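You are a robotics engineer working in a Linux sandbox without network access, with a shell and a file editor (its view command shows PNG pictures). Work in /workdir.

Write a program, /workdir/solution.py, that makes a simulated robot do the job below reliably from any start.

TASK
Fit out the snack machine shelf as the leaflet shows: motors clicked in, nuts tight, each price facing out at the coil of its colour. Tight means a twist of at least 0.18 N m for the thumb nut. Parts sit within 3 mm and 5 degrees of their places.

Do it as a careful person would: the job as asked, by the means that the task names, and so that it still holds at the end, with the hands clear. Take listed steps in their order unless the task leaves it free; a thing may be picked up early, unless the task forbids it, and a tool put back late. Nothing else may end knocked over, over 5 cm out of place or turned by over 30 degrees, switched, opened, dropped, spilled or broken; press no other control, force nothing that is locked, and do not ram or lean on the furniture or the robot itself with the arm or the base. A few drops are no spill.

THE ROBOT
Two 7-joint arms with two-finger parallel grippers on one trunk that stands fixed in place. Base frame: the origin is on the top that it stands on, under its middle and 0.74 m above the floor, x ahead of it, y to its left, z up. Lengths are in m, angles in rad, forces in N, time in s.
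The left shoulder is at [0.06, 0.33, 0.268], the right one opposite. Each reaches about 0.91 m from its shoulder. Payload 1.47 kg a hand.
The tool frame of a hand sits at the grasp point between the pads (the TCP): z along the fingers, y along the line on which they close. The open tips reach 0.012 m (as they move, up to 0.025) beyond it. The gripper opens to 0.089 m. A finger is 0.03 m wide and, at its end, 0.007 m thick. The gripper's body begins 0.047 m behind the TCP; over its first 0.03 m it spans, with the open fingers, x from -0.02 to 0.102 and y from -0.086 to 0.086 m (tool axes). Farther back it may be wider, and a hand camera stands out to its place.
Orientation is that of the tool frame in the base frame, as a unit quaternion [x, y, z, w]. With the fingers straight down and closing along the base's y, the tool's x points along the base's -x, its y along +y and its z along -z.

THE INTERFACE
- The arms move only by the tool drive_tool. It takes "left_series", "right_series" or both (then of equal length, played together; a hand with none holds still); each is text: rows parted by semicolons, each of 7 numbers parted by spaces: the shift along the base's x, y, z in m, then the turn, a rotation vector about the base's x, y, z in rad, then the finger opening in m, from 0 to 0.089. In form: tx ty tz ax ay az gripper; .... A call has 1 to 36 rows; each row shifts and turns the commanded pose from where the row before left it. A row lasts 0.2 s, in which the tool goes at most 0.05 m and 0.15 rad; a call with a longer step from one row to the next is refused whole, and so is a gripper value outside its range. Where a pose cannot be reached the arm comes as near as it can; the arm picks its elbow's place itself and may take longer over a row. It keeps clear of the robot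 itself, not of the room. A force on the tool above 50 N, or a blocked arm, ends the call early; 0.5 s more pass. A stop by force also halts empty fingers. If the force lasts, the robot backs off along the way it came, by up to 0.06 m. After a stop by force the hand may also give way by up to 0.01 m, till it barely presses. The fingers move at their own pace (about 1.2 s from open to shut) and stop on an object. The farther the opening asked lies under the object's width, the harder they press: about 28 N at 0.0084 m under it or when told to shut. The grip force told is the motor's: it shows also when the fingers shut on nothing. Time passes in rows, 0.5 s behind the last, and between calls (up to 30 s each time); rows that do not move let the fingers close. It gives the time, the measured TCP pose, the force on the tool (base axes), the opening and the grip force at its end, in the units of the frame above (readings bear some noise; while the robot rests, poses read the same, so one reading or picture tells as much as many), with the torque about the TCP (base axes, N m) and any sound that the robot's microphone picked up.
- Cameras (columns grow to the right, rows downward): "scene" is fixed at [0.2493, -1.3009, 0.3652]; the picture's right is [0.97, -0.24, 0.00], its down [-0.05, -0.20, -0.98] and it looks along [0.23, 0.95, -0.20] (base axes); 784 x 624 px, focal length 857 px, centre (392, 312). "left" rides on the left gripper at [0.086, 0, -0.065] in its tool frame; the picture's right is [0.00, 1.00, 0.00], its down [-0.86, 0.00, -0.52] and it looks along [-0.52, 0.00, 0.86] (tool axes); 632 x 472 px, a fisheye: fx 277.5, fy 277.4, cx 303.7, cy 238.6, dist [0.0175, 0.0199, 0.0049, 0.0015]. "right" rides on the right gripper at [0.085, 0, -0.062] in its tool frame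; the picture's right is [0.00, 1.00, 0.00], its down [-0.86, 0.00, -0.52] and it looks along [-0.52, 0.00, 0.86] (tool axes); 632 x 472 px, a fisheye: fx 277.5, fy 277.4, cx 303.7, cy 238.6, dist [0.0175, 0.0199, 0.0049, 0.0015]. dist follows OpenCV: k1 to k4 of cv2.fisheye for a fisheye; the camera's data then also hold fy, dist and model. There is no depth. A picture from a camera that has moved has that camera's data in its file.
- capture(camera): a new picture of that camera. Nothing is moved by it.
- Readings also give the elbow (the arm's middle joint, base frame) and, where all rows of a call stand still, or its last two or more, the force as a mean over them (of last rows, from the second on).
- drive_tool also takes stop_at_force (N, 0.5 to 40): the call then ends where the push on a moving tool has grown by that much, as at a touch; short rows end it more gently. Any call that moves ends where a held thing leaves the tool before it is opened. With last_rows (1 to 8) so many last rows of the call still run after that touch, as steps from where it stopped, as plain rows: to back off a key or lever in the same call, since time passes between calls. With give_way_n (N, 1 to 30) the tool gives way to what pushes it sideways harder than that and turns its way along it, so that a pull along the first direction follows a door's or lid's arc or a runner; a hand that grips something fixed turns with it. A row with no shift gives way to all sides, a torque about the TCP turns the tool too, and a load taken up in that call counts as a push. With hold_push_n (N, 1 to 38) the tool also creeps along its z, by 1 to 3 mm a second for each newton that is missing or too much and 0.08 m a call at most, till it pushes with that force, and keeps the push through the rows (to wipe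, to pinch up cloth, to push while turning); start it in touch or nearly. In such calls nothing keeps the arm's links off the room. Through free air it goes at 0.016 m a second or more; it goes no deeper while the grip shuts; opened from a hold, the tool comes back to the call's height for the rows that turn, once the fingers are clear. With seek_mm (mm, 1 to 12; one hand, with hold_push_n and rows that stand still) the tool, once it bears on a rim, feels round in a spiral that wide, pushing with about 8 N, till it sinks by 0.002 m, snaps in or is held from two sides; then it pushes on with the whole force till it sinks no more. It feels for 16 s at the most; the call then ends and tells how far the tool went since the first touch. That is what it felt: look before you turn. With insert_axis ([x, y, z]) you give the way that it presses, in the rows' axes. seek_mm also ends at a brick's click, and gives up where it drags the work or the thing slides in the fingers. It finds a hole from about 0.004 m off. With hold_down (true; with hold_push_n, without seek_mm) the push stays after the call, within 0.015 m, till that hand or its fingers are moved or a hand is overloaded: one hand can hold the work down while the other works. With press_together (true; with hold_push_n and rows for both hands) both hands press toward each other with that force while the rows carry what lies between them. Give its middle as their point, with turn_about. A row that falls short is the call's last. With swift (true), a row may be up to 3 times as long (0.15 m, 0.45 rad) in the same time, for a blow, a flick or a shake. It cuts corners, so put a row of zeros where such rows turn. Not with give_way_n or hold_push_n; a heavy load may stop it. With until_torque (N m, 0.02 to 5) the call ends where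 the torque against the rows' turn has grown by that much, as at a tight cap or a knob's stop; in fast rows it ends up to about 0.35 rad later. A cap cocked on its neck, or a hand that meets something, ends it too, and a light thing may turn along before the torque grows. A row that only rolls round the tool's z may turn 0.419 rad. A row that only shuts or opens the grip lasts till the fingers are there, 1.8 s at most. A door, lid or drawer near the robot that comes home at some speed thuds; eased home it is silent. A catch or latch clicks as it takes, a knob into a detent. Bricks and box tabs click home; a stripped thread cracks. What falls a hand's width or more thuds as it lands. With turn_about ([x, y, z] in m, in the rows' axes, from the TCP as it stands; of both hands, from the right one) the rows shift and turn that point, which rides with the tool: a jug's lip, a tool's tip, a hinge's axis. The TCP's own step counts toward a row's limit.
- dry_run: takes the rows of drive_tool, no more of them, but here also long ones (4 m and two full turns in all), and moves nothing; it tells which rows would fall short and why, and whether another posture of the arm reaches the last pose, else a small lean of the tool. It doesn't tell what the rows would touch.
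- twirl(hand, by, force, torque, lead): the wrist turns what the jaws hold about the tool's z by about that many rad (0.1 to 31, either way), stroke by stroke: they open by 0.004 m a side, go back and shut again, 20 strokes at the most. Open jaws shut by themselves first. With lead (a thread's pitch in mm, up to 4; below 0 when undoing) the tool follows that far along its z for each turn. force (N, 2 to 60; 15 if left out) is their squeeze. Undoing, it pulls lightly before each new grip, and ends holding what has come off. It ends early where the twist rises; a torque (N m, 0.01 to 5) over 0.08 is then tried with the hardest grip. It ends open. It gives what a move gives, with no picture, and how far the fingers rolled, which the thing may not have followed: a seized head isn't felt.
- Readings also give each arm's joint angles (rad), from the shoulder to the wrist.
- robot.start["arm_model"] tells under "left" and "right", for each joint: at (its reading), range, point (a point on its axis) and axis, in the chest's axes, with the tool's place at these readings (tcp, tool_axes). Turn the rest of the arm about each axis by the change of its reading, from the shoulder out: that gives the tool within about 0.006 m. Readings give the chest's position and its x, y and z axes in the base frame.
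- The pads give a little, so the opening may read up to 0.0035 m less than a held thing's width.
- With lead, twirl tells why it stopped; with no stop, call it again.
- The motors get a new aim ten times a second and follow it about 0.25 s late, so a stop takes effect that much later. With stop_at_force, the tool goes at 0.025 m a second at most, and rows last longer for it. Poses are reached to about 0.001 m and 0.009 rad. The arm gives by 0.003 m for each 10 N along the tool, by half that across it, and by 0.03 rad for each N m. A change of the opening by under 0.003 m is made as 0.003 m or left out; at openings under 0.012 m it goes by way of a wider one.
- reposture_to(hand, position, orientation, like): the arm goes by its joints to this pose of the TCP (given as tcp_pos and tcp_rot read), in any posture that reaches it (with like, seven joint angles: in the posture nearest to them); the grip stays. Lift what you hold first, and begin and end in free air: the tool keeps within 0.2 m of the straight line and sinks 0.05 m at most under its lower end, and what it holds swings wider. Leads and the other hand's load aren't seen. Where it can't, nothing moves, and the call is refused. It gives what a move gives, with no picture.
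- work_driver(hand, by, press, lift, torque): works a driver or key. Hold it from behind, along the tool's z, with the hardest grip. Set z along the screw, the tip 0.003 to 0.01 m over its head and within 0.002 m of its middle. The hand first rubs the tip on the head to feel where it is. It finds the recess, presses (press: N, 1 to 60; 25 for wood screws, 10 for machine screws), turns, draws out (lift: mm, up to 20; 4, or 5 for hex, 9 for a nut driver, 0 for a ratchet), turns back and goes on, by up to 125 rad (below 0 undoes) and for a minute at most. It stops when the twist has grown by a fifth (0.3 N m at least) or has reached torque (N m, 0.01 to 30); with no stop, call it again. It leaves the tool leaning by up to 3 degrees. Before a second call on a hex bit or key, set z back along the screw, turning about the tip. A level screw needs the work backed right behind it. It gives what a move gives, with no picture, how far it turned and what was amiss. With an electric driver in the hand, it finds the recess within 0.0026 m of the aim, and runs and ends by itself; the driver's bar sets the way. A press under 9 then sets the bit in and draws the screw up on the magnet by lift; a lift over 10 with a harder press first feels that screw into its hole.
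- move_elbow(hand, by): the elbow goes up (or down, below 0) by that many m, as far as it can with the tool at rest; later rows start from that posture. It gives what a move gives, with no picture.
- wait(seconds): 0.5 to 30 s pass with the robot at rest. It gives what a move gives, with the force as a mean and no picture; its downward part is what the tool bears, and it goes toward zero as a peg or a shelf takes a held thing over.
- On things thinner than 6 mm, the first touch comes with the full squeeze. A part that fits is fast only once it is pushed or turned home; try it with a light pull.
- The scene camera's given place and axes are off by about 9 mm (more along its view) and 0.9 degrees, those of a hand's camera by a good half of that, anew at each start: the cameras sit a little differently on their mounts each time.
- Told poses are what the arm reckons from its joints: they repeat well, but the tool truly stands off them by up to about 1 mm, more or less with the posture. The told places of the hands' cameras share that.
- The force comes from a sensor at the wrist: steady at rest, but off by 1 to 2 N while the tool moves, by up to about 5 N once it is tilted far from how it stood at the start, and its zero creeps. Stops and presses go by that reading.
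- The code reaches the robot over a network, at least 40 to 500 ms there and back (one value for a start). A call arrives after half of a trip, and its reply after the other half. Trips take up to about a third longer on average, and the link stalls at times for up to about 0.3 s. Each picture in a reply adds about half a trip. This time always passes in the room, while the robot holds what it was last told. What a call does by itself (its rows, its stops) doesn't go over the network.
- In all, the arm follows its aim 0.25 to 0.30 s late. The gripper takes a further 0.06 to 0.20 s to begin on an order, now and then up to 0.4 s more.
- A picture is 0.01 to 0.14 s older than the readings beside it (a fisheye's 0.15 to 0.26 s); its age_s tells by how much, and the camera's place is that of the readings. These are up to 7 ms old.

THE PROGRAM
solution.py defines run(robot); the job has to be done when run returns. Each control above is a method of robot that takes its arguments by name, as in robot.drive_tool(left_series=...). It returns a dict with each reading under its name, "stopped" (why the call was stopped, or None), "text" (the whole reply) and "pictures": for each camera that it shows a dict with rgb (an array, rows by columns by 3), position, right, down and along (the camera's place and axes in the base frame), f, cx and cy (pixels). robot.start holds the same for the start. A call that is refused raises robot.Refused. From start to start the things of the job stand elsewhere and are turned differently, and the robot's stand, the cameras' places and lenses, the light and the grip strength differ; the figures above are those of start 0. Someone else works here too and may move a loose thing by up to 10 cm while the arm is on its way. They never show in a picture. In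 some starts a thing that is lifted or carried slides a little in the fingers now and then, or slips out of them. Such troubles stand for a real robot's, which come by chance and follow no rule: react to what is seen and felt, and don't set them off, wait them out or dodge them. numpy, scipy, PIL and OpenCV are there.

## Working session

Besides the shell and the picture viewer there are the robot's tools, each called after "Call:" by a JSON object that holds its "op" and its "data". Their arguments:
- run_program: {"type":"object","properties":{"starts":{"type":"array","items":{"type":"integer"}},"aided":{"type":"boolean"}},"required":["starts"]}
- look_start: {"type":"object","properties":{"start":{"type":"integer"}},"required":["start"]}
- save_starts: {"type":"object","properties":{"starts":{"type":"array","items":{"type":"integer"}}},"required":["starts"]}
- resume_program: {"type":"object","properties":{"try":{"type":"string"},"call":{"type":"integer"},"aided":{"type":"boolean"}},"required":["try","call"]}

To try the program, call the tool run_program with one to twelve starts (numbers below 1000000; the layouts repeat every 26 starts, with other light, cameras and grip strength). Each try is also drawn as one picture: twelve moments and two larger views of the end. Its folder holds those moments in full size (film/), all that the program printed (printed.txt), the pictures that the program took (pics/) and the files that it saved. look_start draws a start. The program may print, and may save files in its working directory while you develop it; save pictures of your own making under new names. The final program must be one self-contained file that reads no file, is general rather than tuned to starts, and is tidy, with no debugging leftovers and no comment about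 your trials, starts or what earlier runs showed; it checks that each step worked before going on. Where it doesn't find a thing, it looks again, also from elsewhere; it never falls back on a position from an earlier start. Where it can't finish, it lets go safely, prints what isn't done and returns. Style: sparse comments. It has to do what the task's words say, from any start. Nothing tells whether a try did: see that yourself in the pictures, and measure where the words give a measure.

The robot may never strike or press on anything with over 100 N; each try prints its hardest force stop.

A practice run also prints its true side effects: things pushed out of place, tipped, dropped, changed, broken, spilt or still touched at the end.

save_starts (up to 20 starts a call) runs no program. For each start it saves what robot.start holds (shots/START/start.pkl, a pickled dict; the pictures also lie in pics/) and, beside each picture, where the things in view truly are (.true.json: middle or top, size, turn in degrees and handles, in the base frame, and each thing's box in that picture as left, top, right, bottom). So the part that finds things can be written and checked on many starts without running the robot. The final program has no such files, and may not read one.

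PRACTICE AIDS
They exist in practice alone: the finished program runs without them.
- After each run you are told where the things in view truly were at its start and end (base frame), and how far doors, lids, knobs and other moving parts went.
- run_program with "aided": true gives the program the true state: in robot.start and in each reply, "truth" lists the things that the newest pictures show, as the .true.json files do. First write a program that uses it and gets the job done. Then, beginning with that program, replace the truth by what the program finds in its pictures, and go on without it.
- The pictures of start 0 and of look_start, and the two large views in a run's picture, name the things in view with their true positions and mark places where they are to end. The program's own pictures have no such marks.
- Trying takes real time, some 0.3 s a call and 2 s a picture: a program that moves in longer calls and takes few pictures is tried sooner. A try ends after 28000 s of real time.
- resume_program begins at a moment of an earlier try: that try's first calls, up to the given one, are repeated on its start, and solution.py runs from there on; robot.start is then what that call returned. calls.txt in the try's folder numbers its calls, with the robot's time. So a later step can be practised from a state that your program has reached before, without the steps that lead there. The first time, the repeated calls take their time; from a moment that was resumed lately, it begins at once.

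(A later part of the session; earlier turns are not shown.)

Call:
{"op": "run_program", "data": {"starts": [0,2,3,4,5,6,7,8,9,10,11,12], "aided": true}}

```text
start 0: the program ran to its end; ended at 78 s after 56 calls; force stops 0; side effects: none; picture: runs/015_start0/film.png
truly, at the start (base frame, m): snack machine shelf middle [0.407, -0.161, 0.039], turned -46.0 degrees; lane divider middle [0.158, 0.264, 0.036], turned -58.0 degrees; lane divider middle [0.181, 0.227, 0.036], turned -58.0 degrees; red snack coil middle [0.222, 0.017, 0.028], turned -45.0 degrees; red price tag middle [0.481, -0.397, 0.021], turned -47.0 degrees; yellow snack coil middle [0.158, 0.072, 0.028], turned -42.0 degrees; yellow price tag middle [0.401, -0.472, 0.021], turned -47.0 degrees; green snack coil middle [0.3, -0.023, 0.028], turned -46.0 degrees; green price tag middle [0.441, -0.435, 0.021], turned -47.0 degrees; motor cover middle [0.818, -0.274, 0.011], turned 171.0 degrees; coil motor middle [0.302, -0.483, 0.02], turned 77.0 degrees; coil motor middle [0.495, -0.295, 0.029], turned -35.0 degrees; coil motor middle [0.59, -0.254, 0.02], turned 28.0 degrees; thumb nut middle [0.594, -0.448, 0.008], turned -162.0 degrees; thumb nut middle [0.622, -0.387, 0.008], turned -25.0 degrees; leaflet middle [0.524, 0.09, 0.133], turned -48.0 degrees
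truly, at the end (base frame, m): snack machine shelf middle [0.407, -0.161, 0.039], turned -46.0 degrees; lane divider middle [0.158, 0.264, 0.036], turned -58.0 degrees; lane divider middle [0.181, 0.227, 0.036], turned -58.0 degrees; red snack coil middle [0.222, 0.017, 0.028], turned -45.0 degrees; red price tag middle [0.481, -0.397, 0.021], turned -47.0 degrees; yellow snack coil middle [0.158, 0.072, 0.028], turned -42.0 degrees; yellow price tag middle [0.401, -0.472, 0.021], turned -47.0 degrees; green snack coil middle [0.3, -0.023, 0.028], turned -46.0 degrees; green price tag middle [0.441, -0.435, 0.021], turned -47.0 degrees; motor cover middle [0.818, -0.274, 0.011], turned 171.0 degrees; coil motor middle [0.302, -0.483, 0.02], turned 77.0 degrees; coil motor middle [0.495, -0.295, 0.029], turned -35.0 degrees; coil motor middle [0.59, -0.254, 0.02], turned 28.0 degrees; thumb nut middle [0.594, -0.448, 0.008], turned -162.0 degrees; thumb nut middle [0.622, -0.387, 0.008], turned -25.0 degrees; leaflet middle [0.524, 0.09, 0.133], turned -48.0 degrees
real 70

start 2: the program ran to its end; ended at 86 s after 57 calls; force stops 0; side effects: none; picture: runs/015_start2/film.png
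truly, at the start (base frame, m): snack machine shelf middle [0.388, -0.215, 0.039], turned -96.0 degrees; lane divider middle [0.491, 0.297, 0.036], turned -104.0 degrees; lane divider middle [0.48, 0.254, 0.036], turned -104.0 degrees; red snack coil middle [0.402, 0.06, 0.028], turned -88.0 degrees; red price tag middle [0.385, -0.521, 0.021], turned -113.0 degrees; yellow snack coil middle [0.455, 0.153, 0.028], turned -81.0 degrees; yellow price tag middle [0.283, -0.479, 0.021], turned -113.0 degrees; green snack coil middle [0.329, -0.03, 0.028], turned -94.0 degrees; green price tag middle [0.334, -0.5, 0.021], turned -113.0 degrees; motor cover middle [0.492, -0.574, 0.011], turned 110.0 degrees; coil motor middle [0.181, -0.442, 0.02], turned 167.0 degrees; coil motor middle [0.302, -0.4, 0.029], turned -76.0 degrees; coil motor middle [0.534, -0.401, 0.02], turned -68.0 degrees; thumb nut middle [0.277, -0.653, 0.008], turned -128.0 degrees; thumb nut middle [0.322, -0.597, 0.008], turned 56.0 degrees; leaflet middle [0.654, -0.137, 0.133], turned -94.0 degrees
truly, at the end (base frame, m): snack machine shelf middle [0.388, -0.215, 0.039], turned -96.0 degrees; lane divider middle [0.491, 0.297, 0.036], turned -104.0 degrees; lane divider middle [0.48, 0.254, 0.036], turned -104.0 degrees; red snack coil middle [0.402, 0.06, 0.028], turned -88.0 degrees; red price tag middle [0.385, -0.521, 0.021], turned -113.0 degrees; yellow snack coil middle [0.455, 0.153, 0.028], turned -81.0 degrees; yellow price tag middle [0.283, -0.479, 0.021], turned -113.0 degrees; green snack coil middle [0.329, -0.03, 0.028], turned -94.0 degrees; green price tag middle [0.334, -0.5, 0.021], turned -113.0 degrees; motor cover middle [0.492, -0.574, 0.011], turned 110.0 degrees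; coil motor middle [0.181, -0.442, 0.02], turned 167.0 degrees; coil motor middle [0.302, -0.4, 0.029], turned -76.0 degrees; coil motor middle [0.534, -0.401, 0.02], turned -68.0 degrees; thumb nut middle [0.277, -0.653, 0.008], turned -128.0 degrees; thumb nut middle [0.322, -0.597, 0.008], turned 56.0 degrees; leaflet middle [0.654, -0.137, 0.133], turned -94.0 degrees
real 74

start 3: the program ran to its end; ended at 86 s after 56 calls; force stops 0; side effects: none; picture: runs/015_start3/film.png
truly, at the start (base frame, m): snack machine shelf middle [0.425, -0.127, 0.039], turned -42.0 degrees; lane divider middle [0.072, 0.184, 0.036], turned -64.0 degrees; lane divider middle [0.091, 0.144, 0.036], turned -64.0 degrees; red snack coil middle [0.215, 0.008, 0.028], turned -45.0 degrees; red price tag middle [0.693, -0.347, 0.021], turned -60.0 degrees; yellow snack coil middle [0.155, 0.064, 0.028], turned -44.0 degrees; yellow price tag middle [0.598, -0.402, 0.021], turned -60.0 degrees; green snack coil middle [0.282, -0.043, 0.028], turned -45.0 degrees; green price tag middle [0.645, -0.375, 0.021], turned -60.0 degrees; motor cover middle [0.829, -0.237, 0.011], turned -106.0 degrees; coil motor middle [0.269, -0.432, 0.02], turned 159.0 degrees; coil motor middle [0.284, -0.332, 0.02], turned 141.0 degrees; coil motor middle [0.594, -0.226, 0.02], turned -42.0 degrees; thumb nut middle [0.403, -0.455, 0.008], turned -97.0 degrees; thumb nut middle [0.571, -0.532, 0.008], turned 94.0 degrees; leaflet middle [0.593, 0.051, 0.133], turned -45.0 degrees
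truly, at the end (base frame, m): snack machine shelf middle [0.425, -0.127, 0.039], turned -42.0 degrees; lane divider middle [0.072, 0.184, 0.036], turned -64.0 degrees; lane divider middle [0.091, 0.144, 0.036], turned -64.0 degrees; red snack coil middle [0.215, 0.008, 0.028], turned -45.0 degrees; red price tag middle [0.693, -0.347, 0.021], turned -60.0 degrees; yellow snack coil middle [0.155, 0.064, 0.028], turned -44.0 degrees; yellow price tag middle [0.598, -0.402, 0.021], turned -60.0 degrees; green snack coil middle [0.282, -0.043, 0.028], turned -45.0 degrees; green price tag middle [0.645, -0.375, 0.021], turned -60.0 degrees; motor cover middle [0.829, -0.237, 0.011], turned -106.0 degrees; coil motor middle [0.269, -0.432, 0.02], turned 159.0 degrees; coil motor middle [0.284, -0.332, 0.02], turned 141.0 degrees; coil motor middle [0.594, -0.226, 0.02], turned -42.0 degrees; thumb nut middle [0.403, -0.455, 0.008], turned -97.0 degrees; thumb nut middle [0.571, -0.532, 0.008], turned 94.0 degrees; leaflet middle [0.593, 0.051, 0.133], turned -45.0 degrees
real 75

start 4: the program ran to its end; ended at 84 s after 57 calls; force stops 0; side effects: none; picture: runs/015_start4/film.png
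truly, at the start (base frame, m): snack machine shelf middle [0.368, -0.127, 0.039], turned -45.0 degrees; lane divider middle [-0.02, 0.192, 0.036], turned -68.0 degrees; lane divider middle [-0.004, 0.151, 0.036], turned -68.0 degrees; red snack coil middle [0.149, 0.01, 0.028], turned -44.0 degrees; red price tag middle [0.617, -0.324, 0.021], turned -67.0 degrees; yellow snack coil middle [0.127, 0.114, 0.028], turned -50.0 degrees; yellow price tag middle [0.516, -0.367, 0.021], turned -67.0 degrees; green snack coil middle [0.302, 0.053, 0.028], turned -43.0 degrees; green price tag middle [0.567, -0.345, 0.021], turned -67.0 degrees; motor cover middle [0.73, -0.166, 0.011], turned -127.0 degrees; coil motor middle [0.293, -0.34, 0.02], turned 103.0 degrees; coil motor middle [0.423, -0.315, 0.02], turned -129.0 degrees; coil motor middle [0.585, -0.171, 0.02], turned 23.0 degrees; thumb nut middle [0.345, -0.453, 0.008], turned -94.0 degrees; thumb nut middle [0.513, -0.473, 0.008], turned -157.0 degrees; leaflet middle [0.57, 0.093, 0.133], turned -46.0 degrees
truly, at the end (base frame, m): snack machine shelf middle [0.368, -0.127, 0.039], turned -45.0 degrees; lane divider middle [-0.02, 0.192, 0.036], turned -68.0 degrees; lane divider middle [-0.004, 0.151, 0.036], turned -68.0 degrees; red snack coil middle [0.149, 0.01, 0.028], turned -44.0 degrees; red price tag middle [0.617, -0.324, 0.021], turned -67.0 degrees; yellow snack coil middle [0.127, 0.114, 0.028], turned -50.0 degrees; yellow price tag middle [0.516, -0.367, 0.021], turned -67.0 degrees; green snack coil middle [0.302, 0.053, 0.028], turned -43.0 degrees; green price tag middle [0.567, -0.345, 0.021], turned -67.0 degrees; motor cover middle [0.73, -0.166, 0.011], turned -127.0 degrees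; coil motor middle [0.293, -0.34, 0.02], turned 103.0 degrees; coil motor middle [0.423, -0.315, 0.02], turned -129.0 degrees; coil motor middle [0.585, -0.171, 0.02], turned 23.0 degrees; thumb nut middle [0.345, -0.453, 0.008], turned -94.0 degrees; thumb nut middle [0.513, -0.473, 0.008], turned -157.0 degrees; leaflet middle [0.57, 0.093, 0.133], turned -46.0 degrees
real 73

start 5: the program ran to its end; ended at 79 s after 57 calls; force stops 0; side effects: none; picture: runs/015_start5/film.png
truly, at the start (base frame, m): snack machine shelf middle [0.419, -0.147, 0.039], turned -41.0 degrees; lane divider middle [0.116, 0.197, 0.036], turned -45.0 degrees; lane divider middle [0.147, 0.166, 0.036], turned -45.0 degrees; red snack coil middle [0.222, 0.017, 0.028], turned -45.0 degrees; red price tag middle [0.487, -0.413, 0.021], turned -52.0 degrees; yellow snack coil middle [0.201, 0.102, 0.028], turned -44.0 degrees; yellow price tag middle [0.401, -0.481, 0.021], turned -52.0 degrees; green snack coil middle [0.297, -0.021, 0.028], turned -39.0 degrees; green price tag middle [0.444, -0.447, 0.021], turned -52.0 degrees; motor cover middle [0.719, -0.266, 0.011], turned 39.0 degrees; coil motor middle [0.36, -0.383, 0.02], turned -44.0 degrees; coil motor middle [0.502, -0.319, 0.02], turned -150.0 degrees; coil motor middle [0.597, -0.251, 0.029], turned -33.0 degrees; thumb nut middle [0.56, -0.378, 0.008], turned -107.0 degrees; thumb nut middle [0.766, -0.35, 0.008], turned -120.0 degrees; leaflet middle [0.627, 0.02, 0.133], turned -49.0 degrees
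truly, at the end (base frame, m): snack machine shelf middle [0.419, -0.147, 0.039], turned -41.0 degrees; lane divider middle [0.116, 0.197, 0.036], turned -45.0 degrees; lane divider middle [0.147, 0.166, 0.036], turned -45.0 degrees; red snack coil middle [0.222, 0.017, 0.028], turned -45.0 degrees; red price tag middle [0.487, -0.413, 0.021], turned -52.0 degrees; yellow snack coil middle [0.201, 0.102, 0.028], turned -44.0 degrees; yellow price tag middle [0.401, -0.481, 0.021], turned -52.0 degrees; green snack coil middle [0.297, -0.021, 0.028], turned -39.0 degrees; green price tag middle [0.444, -0.447, 0.021], turned -52.0 degrees; motor cover middle [0.719, -0.266, 0.011], turned 39.0 degrees; coil motor middle [0.36, -0.383, 0.02], turned -44.0 degrees; coil motor middle [0.502, -0.319, 0.02], turned -150.0 degrees; coil motor middle [0.597, -0.251, 0.029], turned -33.0 degrees; thumb nut middle [0.56, -0.378, 0.008], turned -107.0 degrees; thumb nut middle [0.766, -0.35, 0.008], turned -120.0 degrees; leaflet middle [0.627, 0.02, 0.133], turned -49.0 degrees
real 69

start 6: the program ran to its end; ended at 88 s after 56 calls; force stops 0; side effects: none; picture: runs/015_start6/film.png
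truly, at the start (base frame, m): snack machine shelf middle [0.431, -0.143, 0.039], turned 139.0 degrees; lane divider middle [0.109, 0.214, 0.036], turned -49.0 degrees; lane divider middle [0.137, 0.181, 0.036], turned -49.0 degrees; red snack coil middle [0.222, 0.017, 0.028], turned -45.0 degrees; red price tag middle [0.654, -0.383, 0.021], turned -60.0 degrees; yellow snack coil middle [0.165, 0.08, 0.028], turned -49.0 degrees; yellow price tag middle [0.559, -0.438, 0.021], turned -60.0 degrees; green snack coil middle [0.313, -0.015, 0.028], turned -51.0 degrees; green price tag middle [0.607, -0.41, 0.021], turned -60.0 degrees; motor cover middle [0.702, -0.238, 0.011], turned -41.0 degrees; coil motor middle [0.354, -0.349, 0.02], turned 99.0 degrees; coil motor middle [0.478, -0.368, 0.02], turned 138.0 degrees; coil motor middle [0.608, -0.262, 0.02], turned -167.0 degrees; thumb nut middle [0.457, -0.449, 0.008], turned -94.0 degrees; thumb nut middle [0.779, -0.4, 0.008], turned 130.0 degrees; leaflet middle [0.618, 0.052, 0.133], turned -45.0 degrees
truly, at the end (base frame, m): snack machine shelf middle [0.431, -0.143, 0.039], turned 139.0 degrees; lane divider middle [0.109, 0.214, 0.036], turned -49.0 degrees; lane divider middle [0.137, 0.181, 0.036], turned -49.0 degrees; red snack coil middle [0.222, 0.017, 0.028], turned -45.0 degrees; red price tag middle [0.654, -0.383, 0.021], turned -60.0 degrees; yellow snack coil middle [0.165, 0.08, 0.028], turned -49.0 degrees; yellow price tag middle [0.559, -0.438, 0.021], turned -60.0 degrees; green snack coil middle [0.313, -0.015, 0.028], turned -51.0 degrees; green price tag middle [0.607, -0.41, 0.021], turned -60.0 degrees; motor cover middle [0.702, -0.238, 0.011], turned -41.0 degrees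; coil motor middle [0.354, -0.349, 0.02], turned 99.0 degrees; coil motor middle [0.478, -0.368, 0.02], turned 138.0 degrees; coil motor middle [0.608, -0.262, 0.02], turned -167.0 degrees; thumb nut middle [0.457, -0.449, 0.008], turned -94.0 degrees; thumb nut middle [0.779, -0.4, 0.008], turned 130.0 degrees; leaflet middle [0.618, 0.052, 0.133], turned -45.0 degrees
real 77

start 7: the program ran to its end; ended at 81 s after 57 calls; force stops 0; side effects: none; picture: runs/015_start7/film.png
truly, at the start (base frame, m): snack machine shelf middle [0.327, -0.095, 0.039], turned -45.0 degrees; lane divider middle [-0.07, 0.169, 0.036], turned -46.0 degrees; lane divider middle [-0.039, 0.137, 0.036], turned -46.0 degrees; red snack coil middle [0.144, 0.085, 0.028], turned -38.0 degrees; red price tag middle [0.461, -0.379, 0.021], turned -54.0 degrees; yellow snack coil middle [0.077, 0.151, 0.028], turned -48.0 degrees; yellow price tag middle [0.372, -0.443, 0.021], turned -54.0 degrees; green snack coil middle [0.217, 0.034, 0.028], turned -46.0 degrees; green price tag middle [0.416, -0.411, 0.021], turned -54.0 degrees; motor cover middle [0.676, -0.246, 0.011], turned -57.0 degrees; coil motor middle [0.222, -0.383, 0.02], turned -101.0 degrees; coil motor middle [0.383, -0.281, 0.02], turned 49.0 degrees; coil motor middle [0.474, -0.229, 0.029], turned -37.0 degrees; thumb nut middle [0.498, -0.449, 0.008], turned -171.0 degrees; thumb nut middle [0.544, -0.353, 0.008], turned 97.0 degrees; leaflet middle [0.537, 0.119, 0.133], turned -45.0 degrees
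truly, at the end (base frame, m): snack machine shelf middle [0.327, -0.095, 0.039], turned -45.0 degrees; lane divider middle [-0.07, 0.169, 0.036], turned -46.0 degrees; lane divider middle [-0.039, 0.137, 0.036], turned -46.0 degrees; red snack coil middle [0.144, 0.085, 0.028], turned -38.0 degrees; red price tag middle [0.461, -0.379, 0.021], turned -54.0 degrees; yellow snack coil middle [0.077, 0.151, 0.028], turned -48.0 degrees; yellow price tag middle [0.372, -0.443, 0.021], turned -54.0 degrees; green snack coil middle [0.217, 0.034, 0.028], turned -46.0 degrees; green price tag middle [0.416, -0.411, 0.021], turned -54.0 degrees; motor cover middle [0.676, -0.246, 0.011], turned -57.0 degrees; coil motor middle [0.222, -0.383, 0.02], turned -101.0 degrees; coil motor middle [0.383, -0.281, 0.02], turned 49.0 degrees; coil motor middle [0.474, -0.229, 0.029], turned -37.0 degrees; thumb nut middle [0.498, -0.449, 0.008], turned -171.0 degrees; thumb nut middle [0.544, -0.353, 0.008], turned 97.0 degrees; leaflet middle [0.537, 0.119, 0.133], turned -45.0 degrees
real 71

start 8: the program ran to its end; ended at 90 s after 56 calls; force stops 0; side effects: none; picture: runs/015_start8/film.png
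truly, at the start (base frame, m): snack machine shelf middle [0.392, -0.304, 0.039], turned -94.0 degrees; lane divider middle [0.497, 0.173, 0.036], turned -116.0 degrees; lane divider middle [0.477, 0.134, 0.036], turned -116.0 degrees; red snack coil middle [0.428, -0.033, 0.028], turned 92.0 degrees; red price tag middle [0.386, -0.587, 0.021], turned -90.0 degrees; yellow snack coil middle [0.398, 0.045, 0.028], turned -90.0 degrees; yellow price tag middle [0.276, -0.586, 0.021], turned -90.0 degrees; green snack coil middle [0.397, -0.111, 0.028], turned -89.0 degrees; green price tag middle [0.331, -0.587, 0.021], turned -90.0 degrees; motor cover middle [0.483, -0.549, 0.011], turned 90.0 degrees; coil motor middle [0.136, -0.459, 0.02], turned 20.0 degrees; coil motor middle [0.342, -0.445, 0.02], turned 12.0 degrees; coil motor middle [0.421, -0.513, 0.029], turned -90.0 degrees; thumb nut middle [0.201, -0.518, 0.008], turned -25.0 degrees; thumb nut middle [0.244, -0.468, 0.008], turned -155.0 degrees; divider rack middle [0.487, 0.153, 0.011], turned -116.0 degrees
truly, at the end (base frame, m): snack machine shelf middle [0.392, -0.304, 0.039], turned -94.0 degrees; lane divider middle [0.497, 0.173, 0.036], turned -116.0 degrees; lane divider middle [0.477, 0.134, 0.036], turned -116.0 degrees; red snack coil middle [0.428, -0.033, 0.028], turned 92.0 degrees; red price tag middle [0.386, -0.587, 0.021], turned -90.0 degrees; yellow snack coil middle [0.398, 0.045, 0.028], turned -90.0 degrees; yellow price tag middle [0.276, -0.586, 0.021], turned -90.0 degrees; green snack coil middle [0.397, -0.111, 0.028], turned -89.0 degrees; green price tag middle [0.331, -0.587, 0.021], turned -90.0 degrees; motor cover middle [0.483, -0.549, 0.011], turned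 90.0 degrees; coil motor middle [0.136, -0.459, 0.02], turned 20.0 degrees; coil motor middle [0.342, -0.445, 0.02], turned 12.0 degrees; coil motor middle [0.421, -0.513, 0.029], turned -90.0 degrees; thumb nut middle [0.201, -0.518, 0.008], turned -25.0 degrees; thumb nut middle [0.244, -0.468, 0.008], turned -155.0 degrees; leaflet middle [0.663, -0.334, 0.133], turned -93.0 degrees
real 76

start 9: the program ran to its end; ended at 81 s after 56 calls; force stops 0; side effects: none; picture: runs/015_start9/film.png
truly, at the start (base frame, m): snack machine shelf middle [0.406, -0.304, 0.039], turned -90.0 degrees; lane divider middle [0.444, 0.181, 0.036], turned -74.0 degrees; lane divider middle [0.456, 0.138, 0.036], turned -74.0 degrees; red snack coil middle [0.435, -0.051, 0.028], turned -90.0 degrees; red price tag middle [0.311, -0.583, 0.021], turned -85.0 degrees; yellow snack coil middle [0.349, 0.03, 0.028], turned -91.0 degrees; yellow price tag middle [0.202, -0.593, 0.021], turned -85.0 degrees; green snack coil middle [0.415, -0.128, 0.028], turned 91.0 degrees; green price tag middle [0.257, -0.588, 0.021], turned -85.0 degrees; motor cover middle [0.518, -0.646, 0.011], turned -111.0 degrees; coil motor middle [0.215, -0.466, 0.02], turned 42.0 degrees; coil motor middle [0.318, -0.495, 0.02], turned -64.0 degrees; coil motor middle [0.501, -0.467, 0.02], turned -13.0 degrees; thumb nut middle [0.342, -0.777, 0.008], turned -170.0 degrees; thumb nut middle [0.318, -0.663, 0.008], turned 139.0 degrees; divider rack middle [0.45, 0.16, 0.011], turned -74.0 degrees
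truly, at the end (base frame, m): snack machine shelf middle [0.406, -0.304, 0.039], turned -90.0 degrees; lane divider middle [0.444, 0.181, 0.036], turned -74.0 degrees; lane divider middle [0.456, 0.138, 0.036], turned -74.0 degrees; red snack coil middle [0.435, -0.051, 0.028], turned -90.0 degrees; red price tag middle [0.311, -0.583, 0.021], turned -85.0 degrees; yellow snack coil middle [0.349, 0.03, 0.028], turned -91.0 degrees; yellow price tag middle [0.202, -0.593, 0.021], turned -85.0 degrees; green snack coil middle [0.415, -0.128, 0.028], turned 91.0 degrees; green price tag middle [0.257, -0.588, 0.021], turned -85.0 degrees; motor cover middle [0.518, -0.646, 0.011], turned -111.0 degrees; coil motor middle [0.215, -0.466, 0.02], turned 42.0 degrees; coil motor middle [0.318, -0.495, 0.02], turned -64.0 degrees; coil motor middle [0.501, -0.467, 0.02], turned -13.0 degrees; thumb nut middle [0.342, -0.777, 0.008], turned -170.0 degrees; thumb nut middle [0.318, -0.663, 0.008], turned 139.0 degrees; leaflet middle [0.674, -0.3, 0.133], turned -90.0 degrees
real 69

start 10: the program ran to its end; ended at 100 s after 57 calls; force stops 0; side effects: none; picture: runs/015_start10/film.png
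truly, at the start (base frame, m): snack machine shelf middle [0.369, -0.293, 0.039], turned 87.0 degrees; lane divider middle [0.448, 0.2, 0.036], turned -117.0 degrees; lane divider middle [0.428, 0.16, 0.036], turned -117.0 degrees; red snack coil middle [0.376, -0.046, 0.028], turned -88.0 degrees; red price tag middle [0.407, -0.558, 0.021], turned -83.0 degrees; yellow snack coil middle [0.352, 0.047, 0.028], turned -84.0 degrees; yellow price tag middle [0.298, -0.572, 0.021], turned -83.0 degrees; green snack coil middle [0.369, -0.13, 0.028], turned -90.0 degrees; green price tag middle [0.352, -0.565, 0.021], turned -83.0 degrees; motor cover middle [0.484, -0.535, 0.011], turned -86.0 degrees; coil motor middle [0.152, -0.399, 0.02], turned -153.0 degrees; coil motor middle [0.236, -0.463, 0.02], turned 109.0 degrees; coil motor middle [0.407, -0.474, 0.02], turned -98.0 degrees; thumb nut middle [0.131, -0.533, 0.008], turned 66.0 degrees; thumb nut middle [0.391, -0.657, 0.008], turned 113.0 degrees; leaflet middle [0.667, -0.321, 0.133], turned -88.0 degrees
truly, at the end (base frame, m): snack machine shelf middle [0.369, -0.293, 0.039], turned 87.0 degrees; lane divider middle [0.448, 0.2, 0.036], turned -117.0 degrees; lane divider middle [0.428, 0.16, 0.036], turned -117.0 degrees; red snack coil middle [0.376, -0.046, 0.028], turned -88.0 degrees; red price tag middle [0.407, -0.558, 0.021], turned -83.0 degrees; yellow snack coil middle [0.352, 0.047, 0.028], turned -84.0 degrees; yellow price tag middle [0.298, -0.572, 0.021], turned -83.0 degrees; green snack coil middle [0.369, -0.13, 0.028], turned -90.0 degrees; green price tag middle [0.352, -0.565, 0.021], turned -83.0 degrees; motor cover middle [0.484, -0.535, 0.011], turned -86.0 degrees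; coil motor middle [0.152, -0.399, 0.02], turned -153.0 degrees; coil motor middle [0.236, -0.463, 0.02], turned 109.0 degrees; coil motor middle [0.407, -0.474, 0.02], turned -98.0 degrees; thumb nut middle [0.131, -0.533, 0.008], turned 66.0 degrees; thumb nut middle [0.391, -0.657, 0.008], turned 113.0 degrees; leaflet middle [0.667, -0.321, 0.133], turned -88.0 degrees
real 78

start 11: the program ran to its end; ended at 89 s after 56 calls; force stops 0; side effects: none; picture: runs/015_start11/film.png
truly, at the start (base frame, m): snack machine shelf middle [0.437, -0.142, 0.039], turned -46.0 degrees; lane divider middle [0.085, 0.182, 0.036], turned -40.0 degrees; lane divider middle [0.119, 0.154, 0.036], turned -40.0 degrees; red snack coil middle [0.238, 0.035, 0.028], turned -47.0 degrees; red price tag middle [0.625, -0.34, 0.021], turned -38.0 degrees; yellow snack coil middle [0.171, 0.089, 0.028], turned -51.0 degrees; yellow price tag middle [0.557, -0.426, 0.021], turned -38.0 degrees; green snack coil middle [0.217, -0.112, 0.028], turned -38.0 degrees; green price tag middle [0.591, -0.383, 0.021], turned -38.0 degrees; motor cover middle [0.742, -0.252, 0.011], turned -142.0 degrees; coil motor middle [0.359, -0.453, 0.02], turned -42.0 degrees; coil motor middle [0.454, -0.384, 0.02], turned -54.0 degrees; coil motor middle [0.572, -0.281, 0.02], turned 139.0 degrees; thumb nut middle [0.472, -0.508, 0.008], turned -51.0 degrees; thumb nut middle [0.659, -0.459, 0.008], turned 38.0 degrees; leaflet middle [0.614, 0.02, 0.133], turned -45.0 degrees
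truly, at the end (base frame, m): snack machine shelf middle [0.437, -0.142, 0.039], turned -46.0 degrees; lane divider middle [0.085, 0.182, 0.036], turned -40.0 degrees; lane divider middle [0.119, 0.154, 0.036], turned -40.0 degrees; red snack coil middle [0.238, 0.035, 0.028], turned -47.0 degrees; red price tag middle [0.625, -0.34, 0.021], turned -38.0 degrees; yellow snack coil middle [0.171, 0.089, 0.028], turned -51.0 degrees; yellow price tag middle [0.557, -0.426, 0.021], turned -38.0 degrees; green snack coil middle [0.217, -0.112, 0.028], turned -38.0 degrees; green price tag middle [0.591, -0.383, 0.021], turned -38.0 degrees; motor cover middle [0.742, -0.252, 0.011], turned -142.0 degrees; coil motor middle [0.359, -0.453, 0.02], turned -42.0 degrees; coil motor middle [0.454, -0.384, 0.02], turned -54.0 degrees; coil motor middle [0.572, -0.281, 0.02], turned 139.0 degrees; thumb nut middle [0.472, -0.508, 0.008], turned -51.0 degrees; thumb nut middle [0.659, -0.459, 0.008], turned 38.0 degrees; leaflet middle [0.614, 0.02, 0.133], turned -45.0 degrees
real 73

start 12: the program ran to its end; ended at 106 s after 56 calls; force stops 0; side effects: none; picture: runs/015_start12/film.png
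truly, at the start (base frame, m): snack machine shelf middle [0.316, -0.108, 0.039], turned -46.0 degrees; lane divider middle [-0.047, 0.176, 0.036], turned -40.0 degrees; lane divider middle [-0.013, 0.148, 0.036], turned -40.0 degrees; red snack coil middle [0.151, 0.087, 0.028], turned -45.0 degrees; red price tag middle [0.573, -0.296, 0.021], turned -32.0 degrees; yellow snack coil middle [0.091, 0.148, 0.028], turned -45.0 degrees; yellow price tag middle [0.514, -0.389, 0.021], turned -32.0 degrees; green snack coil middle [0.197, 0.013, 0.028], turned -40.0 degrees; green price tag middle [0.543, -0.342, 0.021], turned -32.0 degrees; motor cover middle [0.691, -0.207, 0.011], turned -163.0 degrees; coil motor middle [0.26, -0.319, 0.02], turned 114.0 degrees; coil motor middle [0.469, -0.215, 0.02], turned 179.0 degrees; coil motor middle [0.542, -0.171, 0.02], turned 136.0 degrees; thumb nut middle [0.501, -0.472, 0.008], turned 25.0 degrees; thumb nut middle [0.567, -0.441, 0.008], turned 156.0 degrees; price tag holder middle [0.543, -0.342, 0.008], turned -32.0 degrees
truly, at the end (base frame, m): snack machine shelf middle [0.316, -0.108, 0.039], turned -46.0 degrees; lane divider middle [-0.047, 0.176, 0.036], turned -40.0 degrees; lane divider middle [-0.013, 0.148, 0.036], turned -40.0 degrees; red snack coil middle [0.151, 0.087, 0.028], turned -45.0 degrees; red price tag middle [0.573, -0.296, 0.021], turned -32.0 degrees; yellow snack coil middle [0.091, 0.148, 0.028], turned -45.0 degrees; yellow price tag middle [0.514, -0.389, 0.021], turned -32.0 degrees; green snack coil middle [0.197, 0.013, 0.028], turned -40.0 degrees; green price tag middle [0.543, -0.342, 0.021], turned -32.0 degrees; motor cover middle [0.691, -0.207, 0.011], turned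 -163.0 degrees; coil motor middle [0.26, -0.319, 0.02], turned 114.0 degrees; coil motor middle [0.469, -0.215, 0.02], turned 179.0 degrees; coil motor middle [0.542, -0.171, 0.02], turned 136.0 degrees; thumb nut middle [0.501, -0.472, 0.008], turned 25.0 degrees; thumb nut middle [0.567, -0.441, 0.008], turned 156.0 degrees; leaflet middle [0.494, 0.113, 0.133], turned -50.0 degrees
real 84
```

```bash
cd /workdir; ls -la --time-style=full-iso runs/015*/survey.pkl | cut -c24-
```

```text
t 14994242 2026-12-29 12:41:03.109672400 +0000 runs/015_start0/survey.pkl
t 14994352 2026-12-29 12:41:35.417673581 +0000 runs/015_start10/survey.pkl
t 14994275 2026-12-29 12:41:36.073673605 +0000 runs/015_start11/survey.pkl
t 14994190 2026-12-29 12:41:31.537673439 +0000 runs/015_start12/survey.pkl
t 14994633 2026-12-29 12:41:06.789672534 +0000 runs/015_start2/survey.pkl
t 14994250 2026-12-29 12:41:04.513672451 +0000 runs/015_start3/survey.pkl
t 14994283 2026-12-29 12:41:17.049672909 +0000 runs/015_start4/survey.pkl
t 14994307 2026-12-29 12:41:30.425673398 +0000 runs/015_start5/survey.pkl
t 14994302 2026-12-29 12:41:08.221672587 +0000 runs/015_start6/survey.pkl
t 14994318 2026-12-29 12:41:17.477672925 +0000 runs/015_start7/survey.pkl
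t 14994318 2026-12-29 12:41:22.377673104 +0000 runs/015_start8/survey.pkl
t 14994351 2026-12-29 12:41:31.825673449 +0000 runs/015_start9/survey.pkl
```

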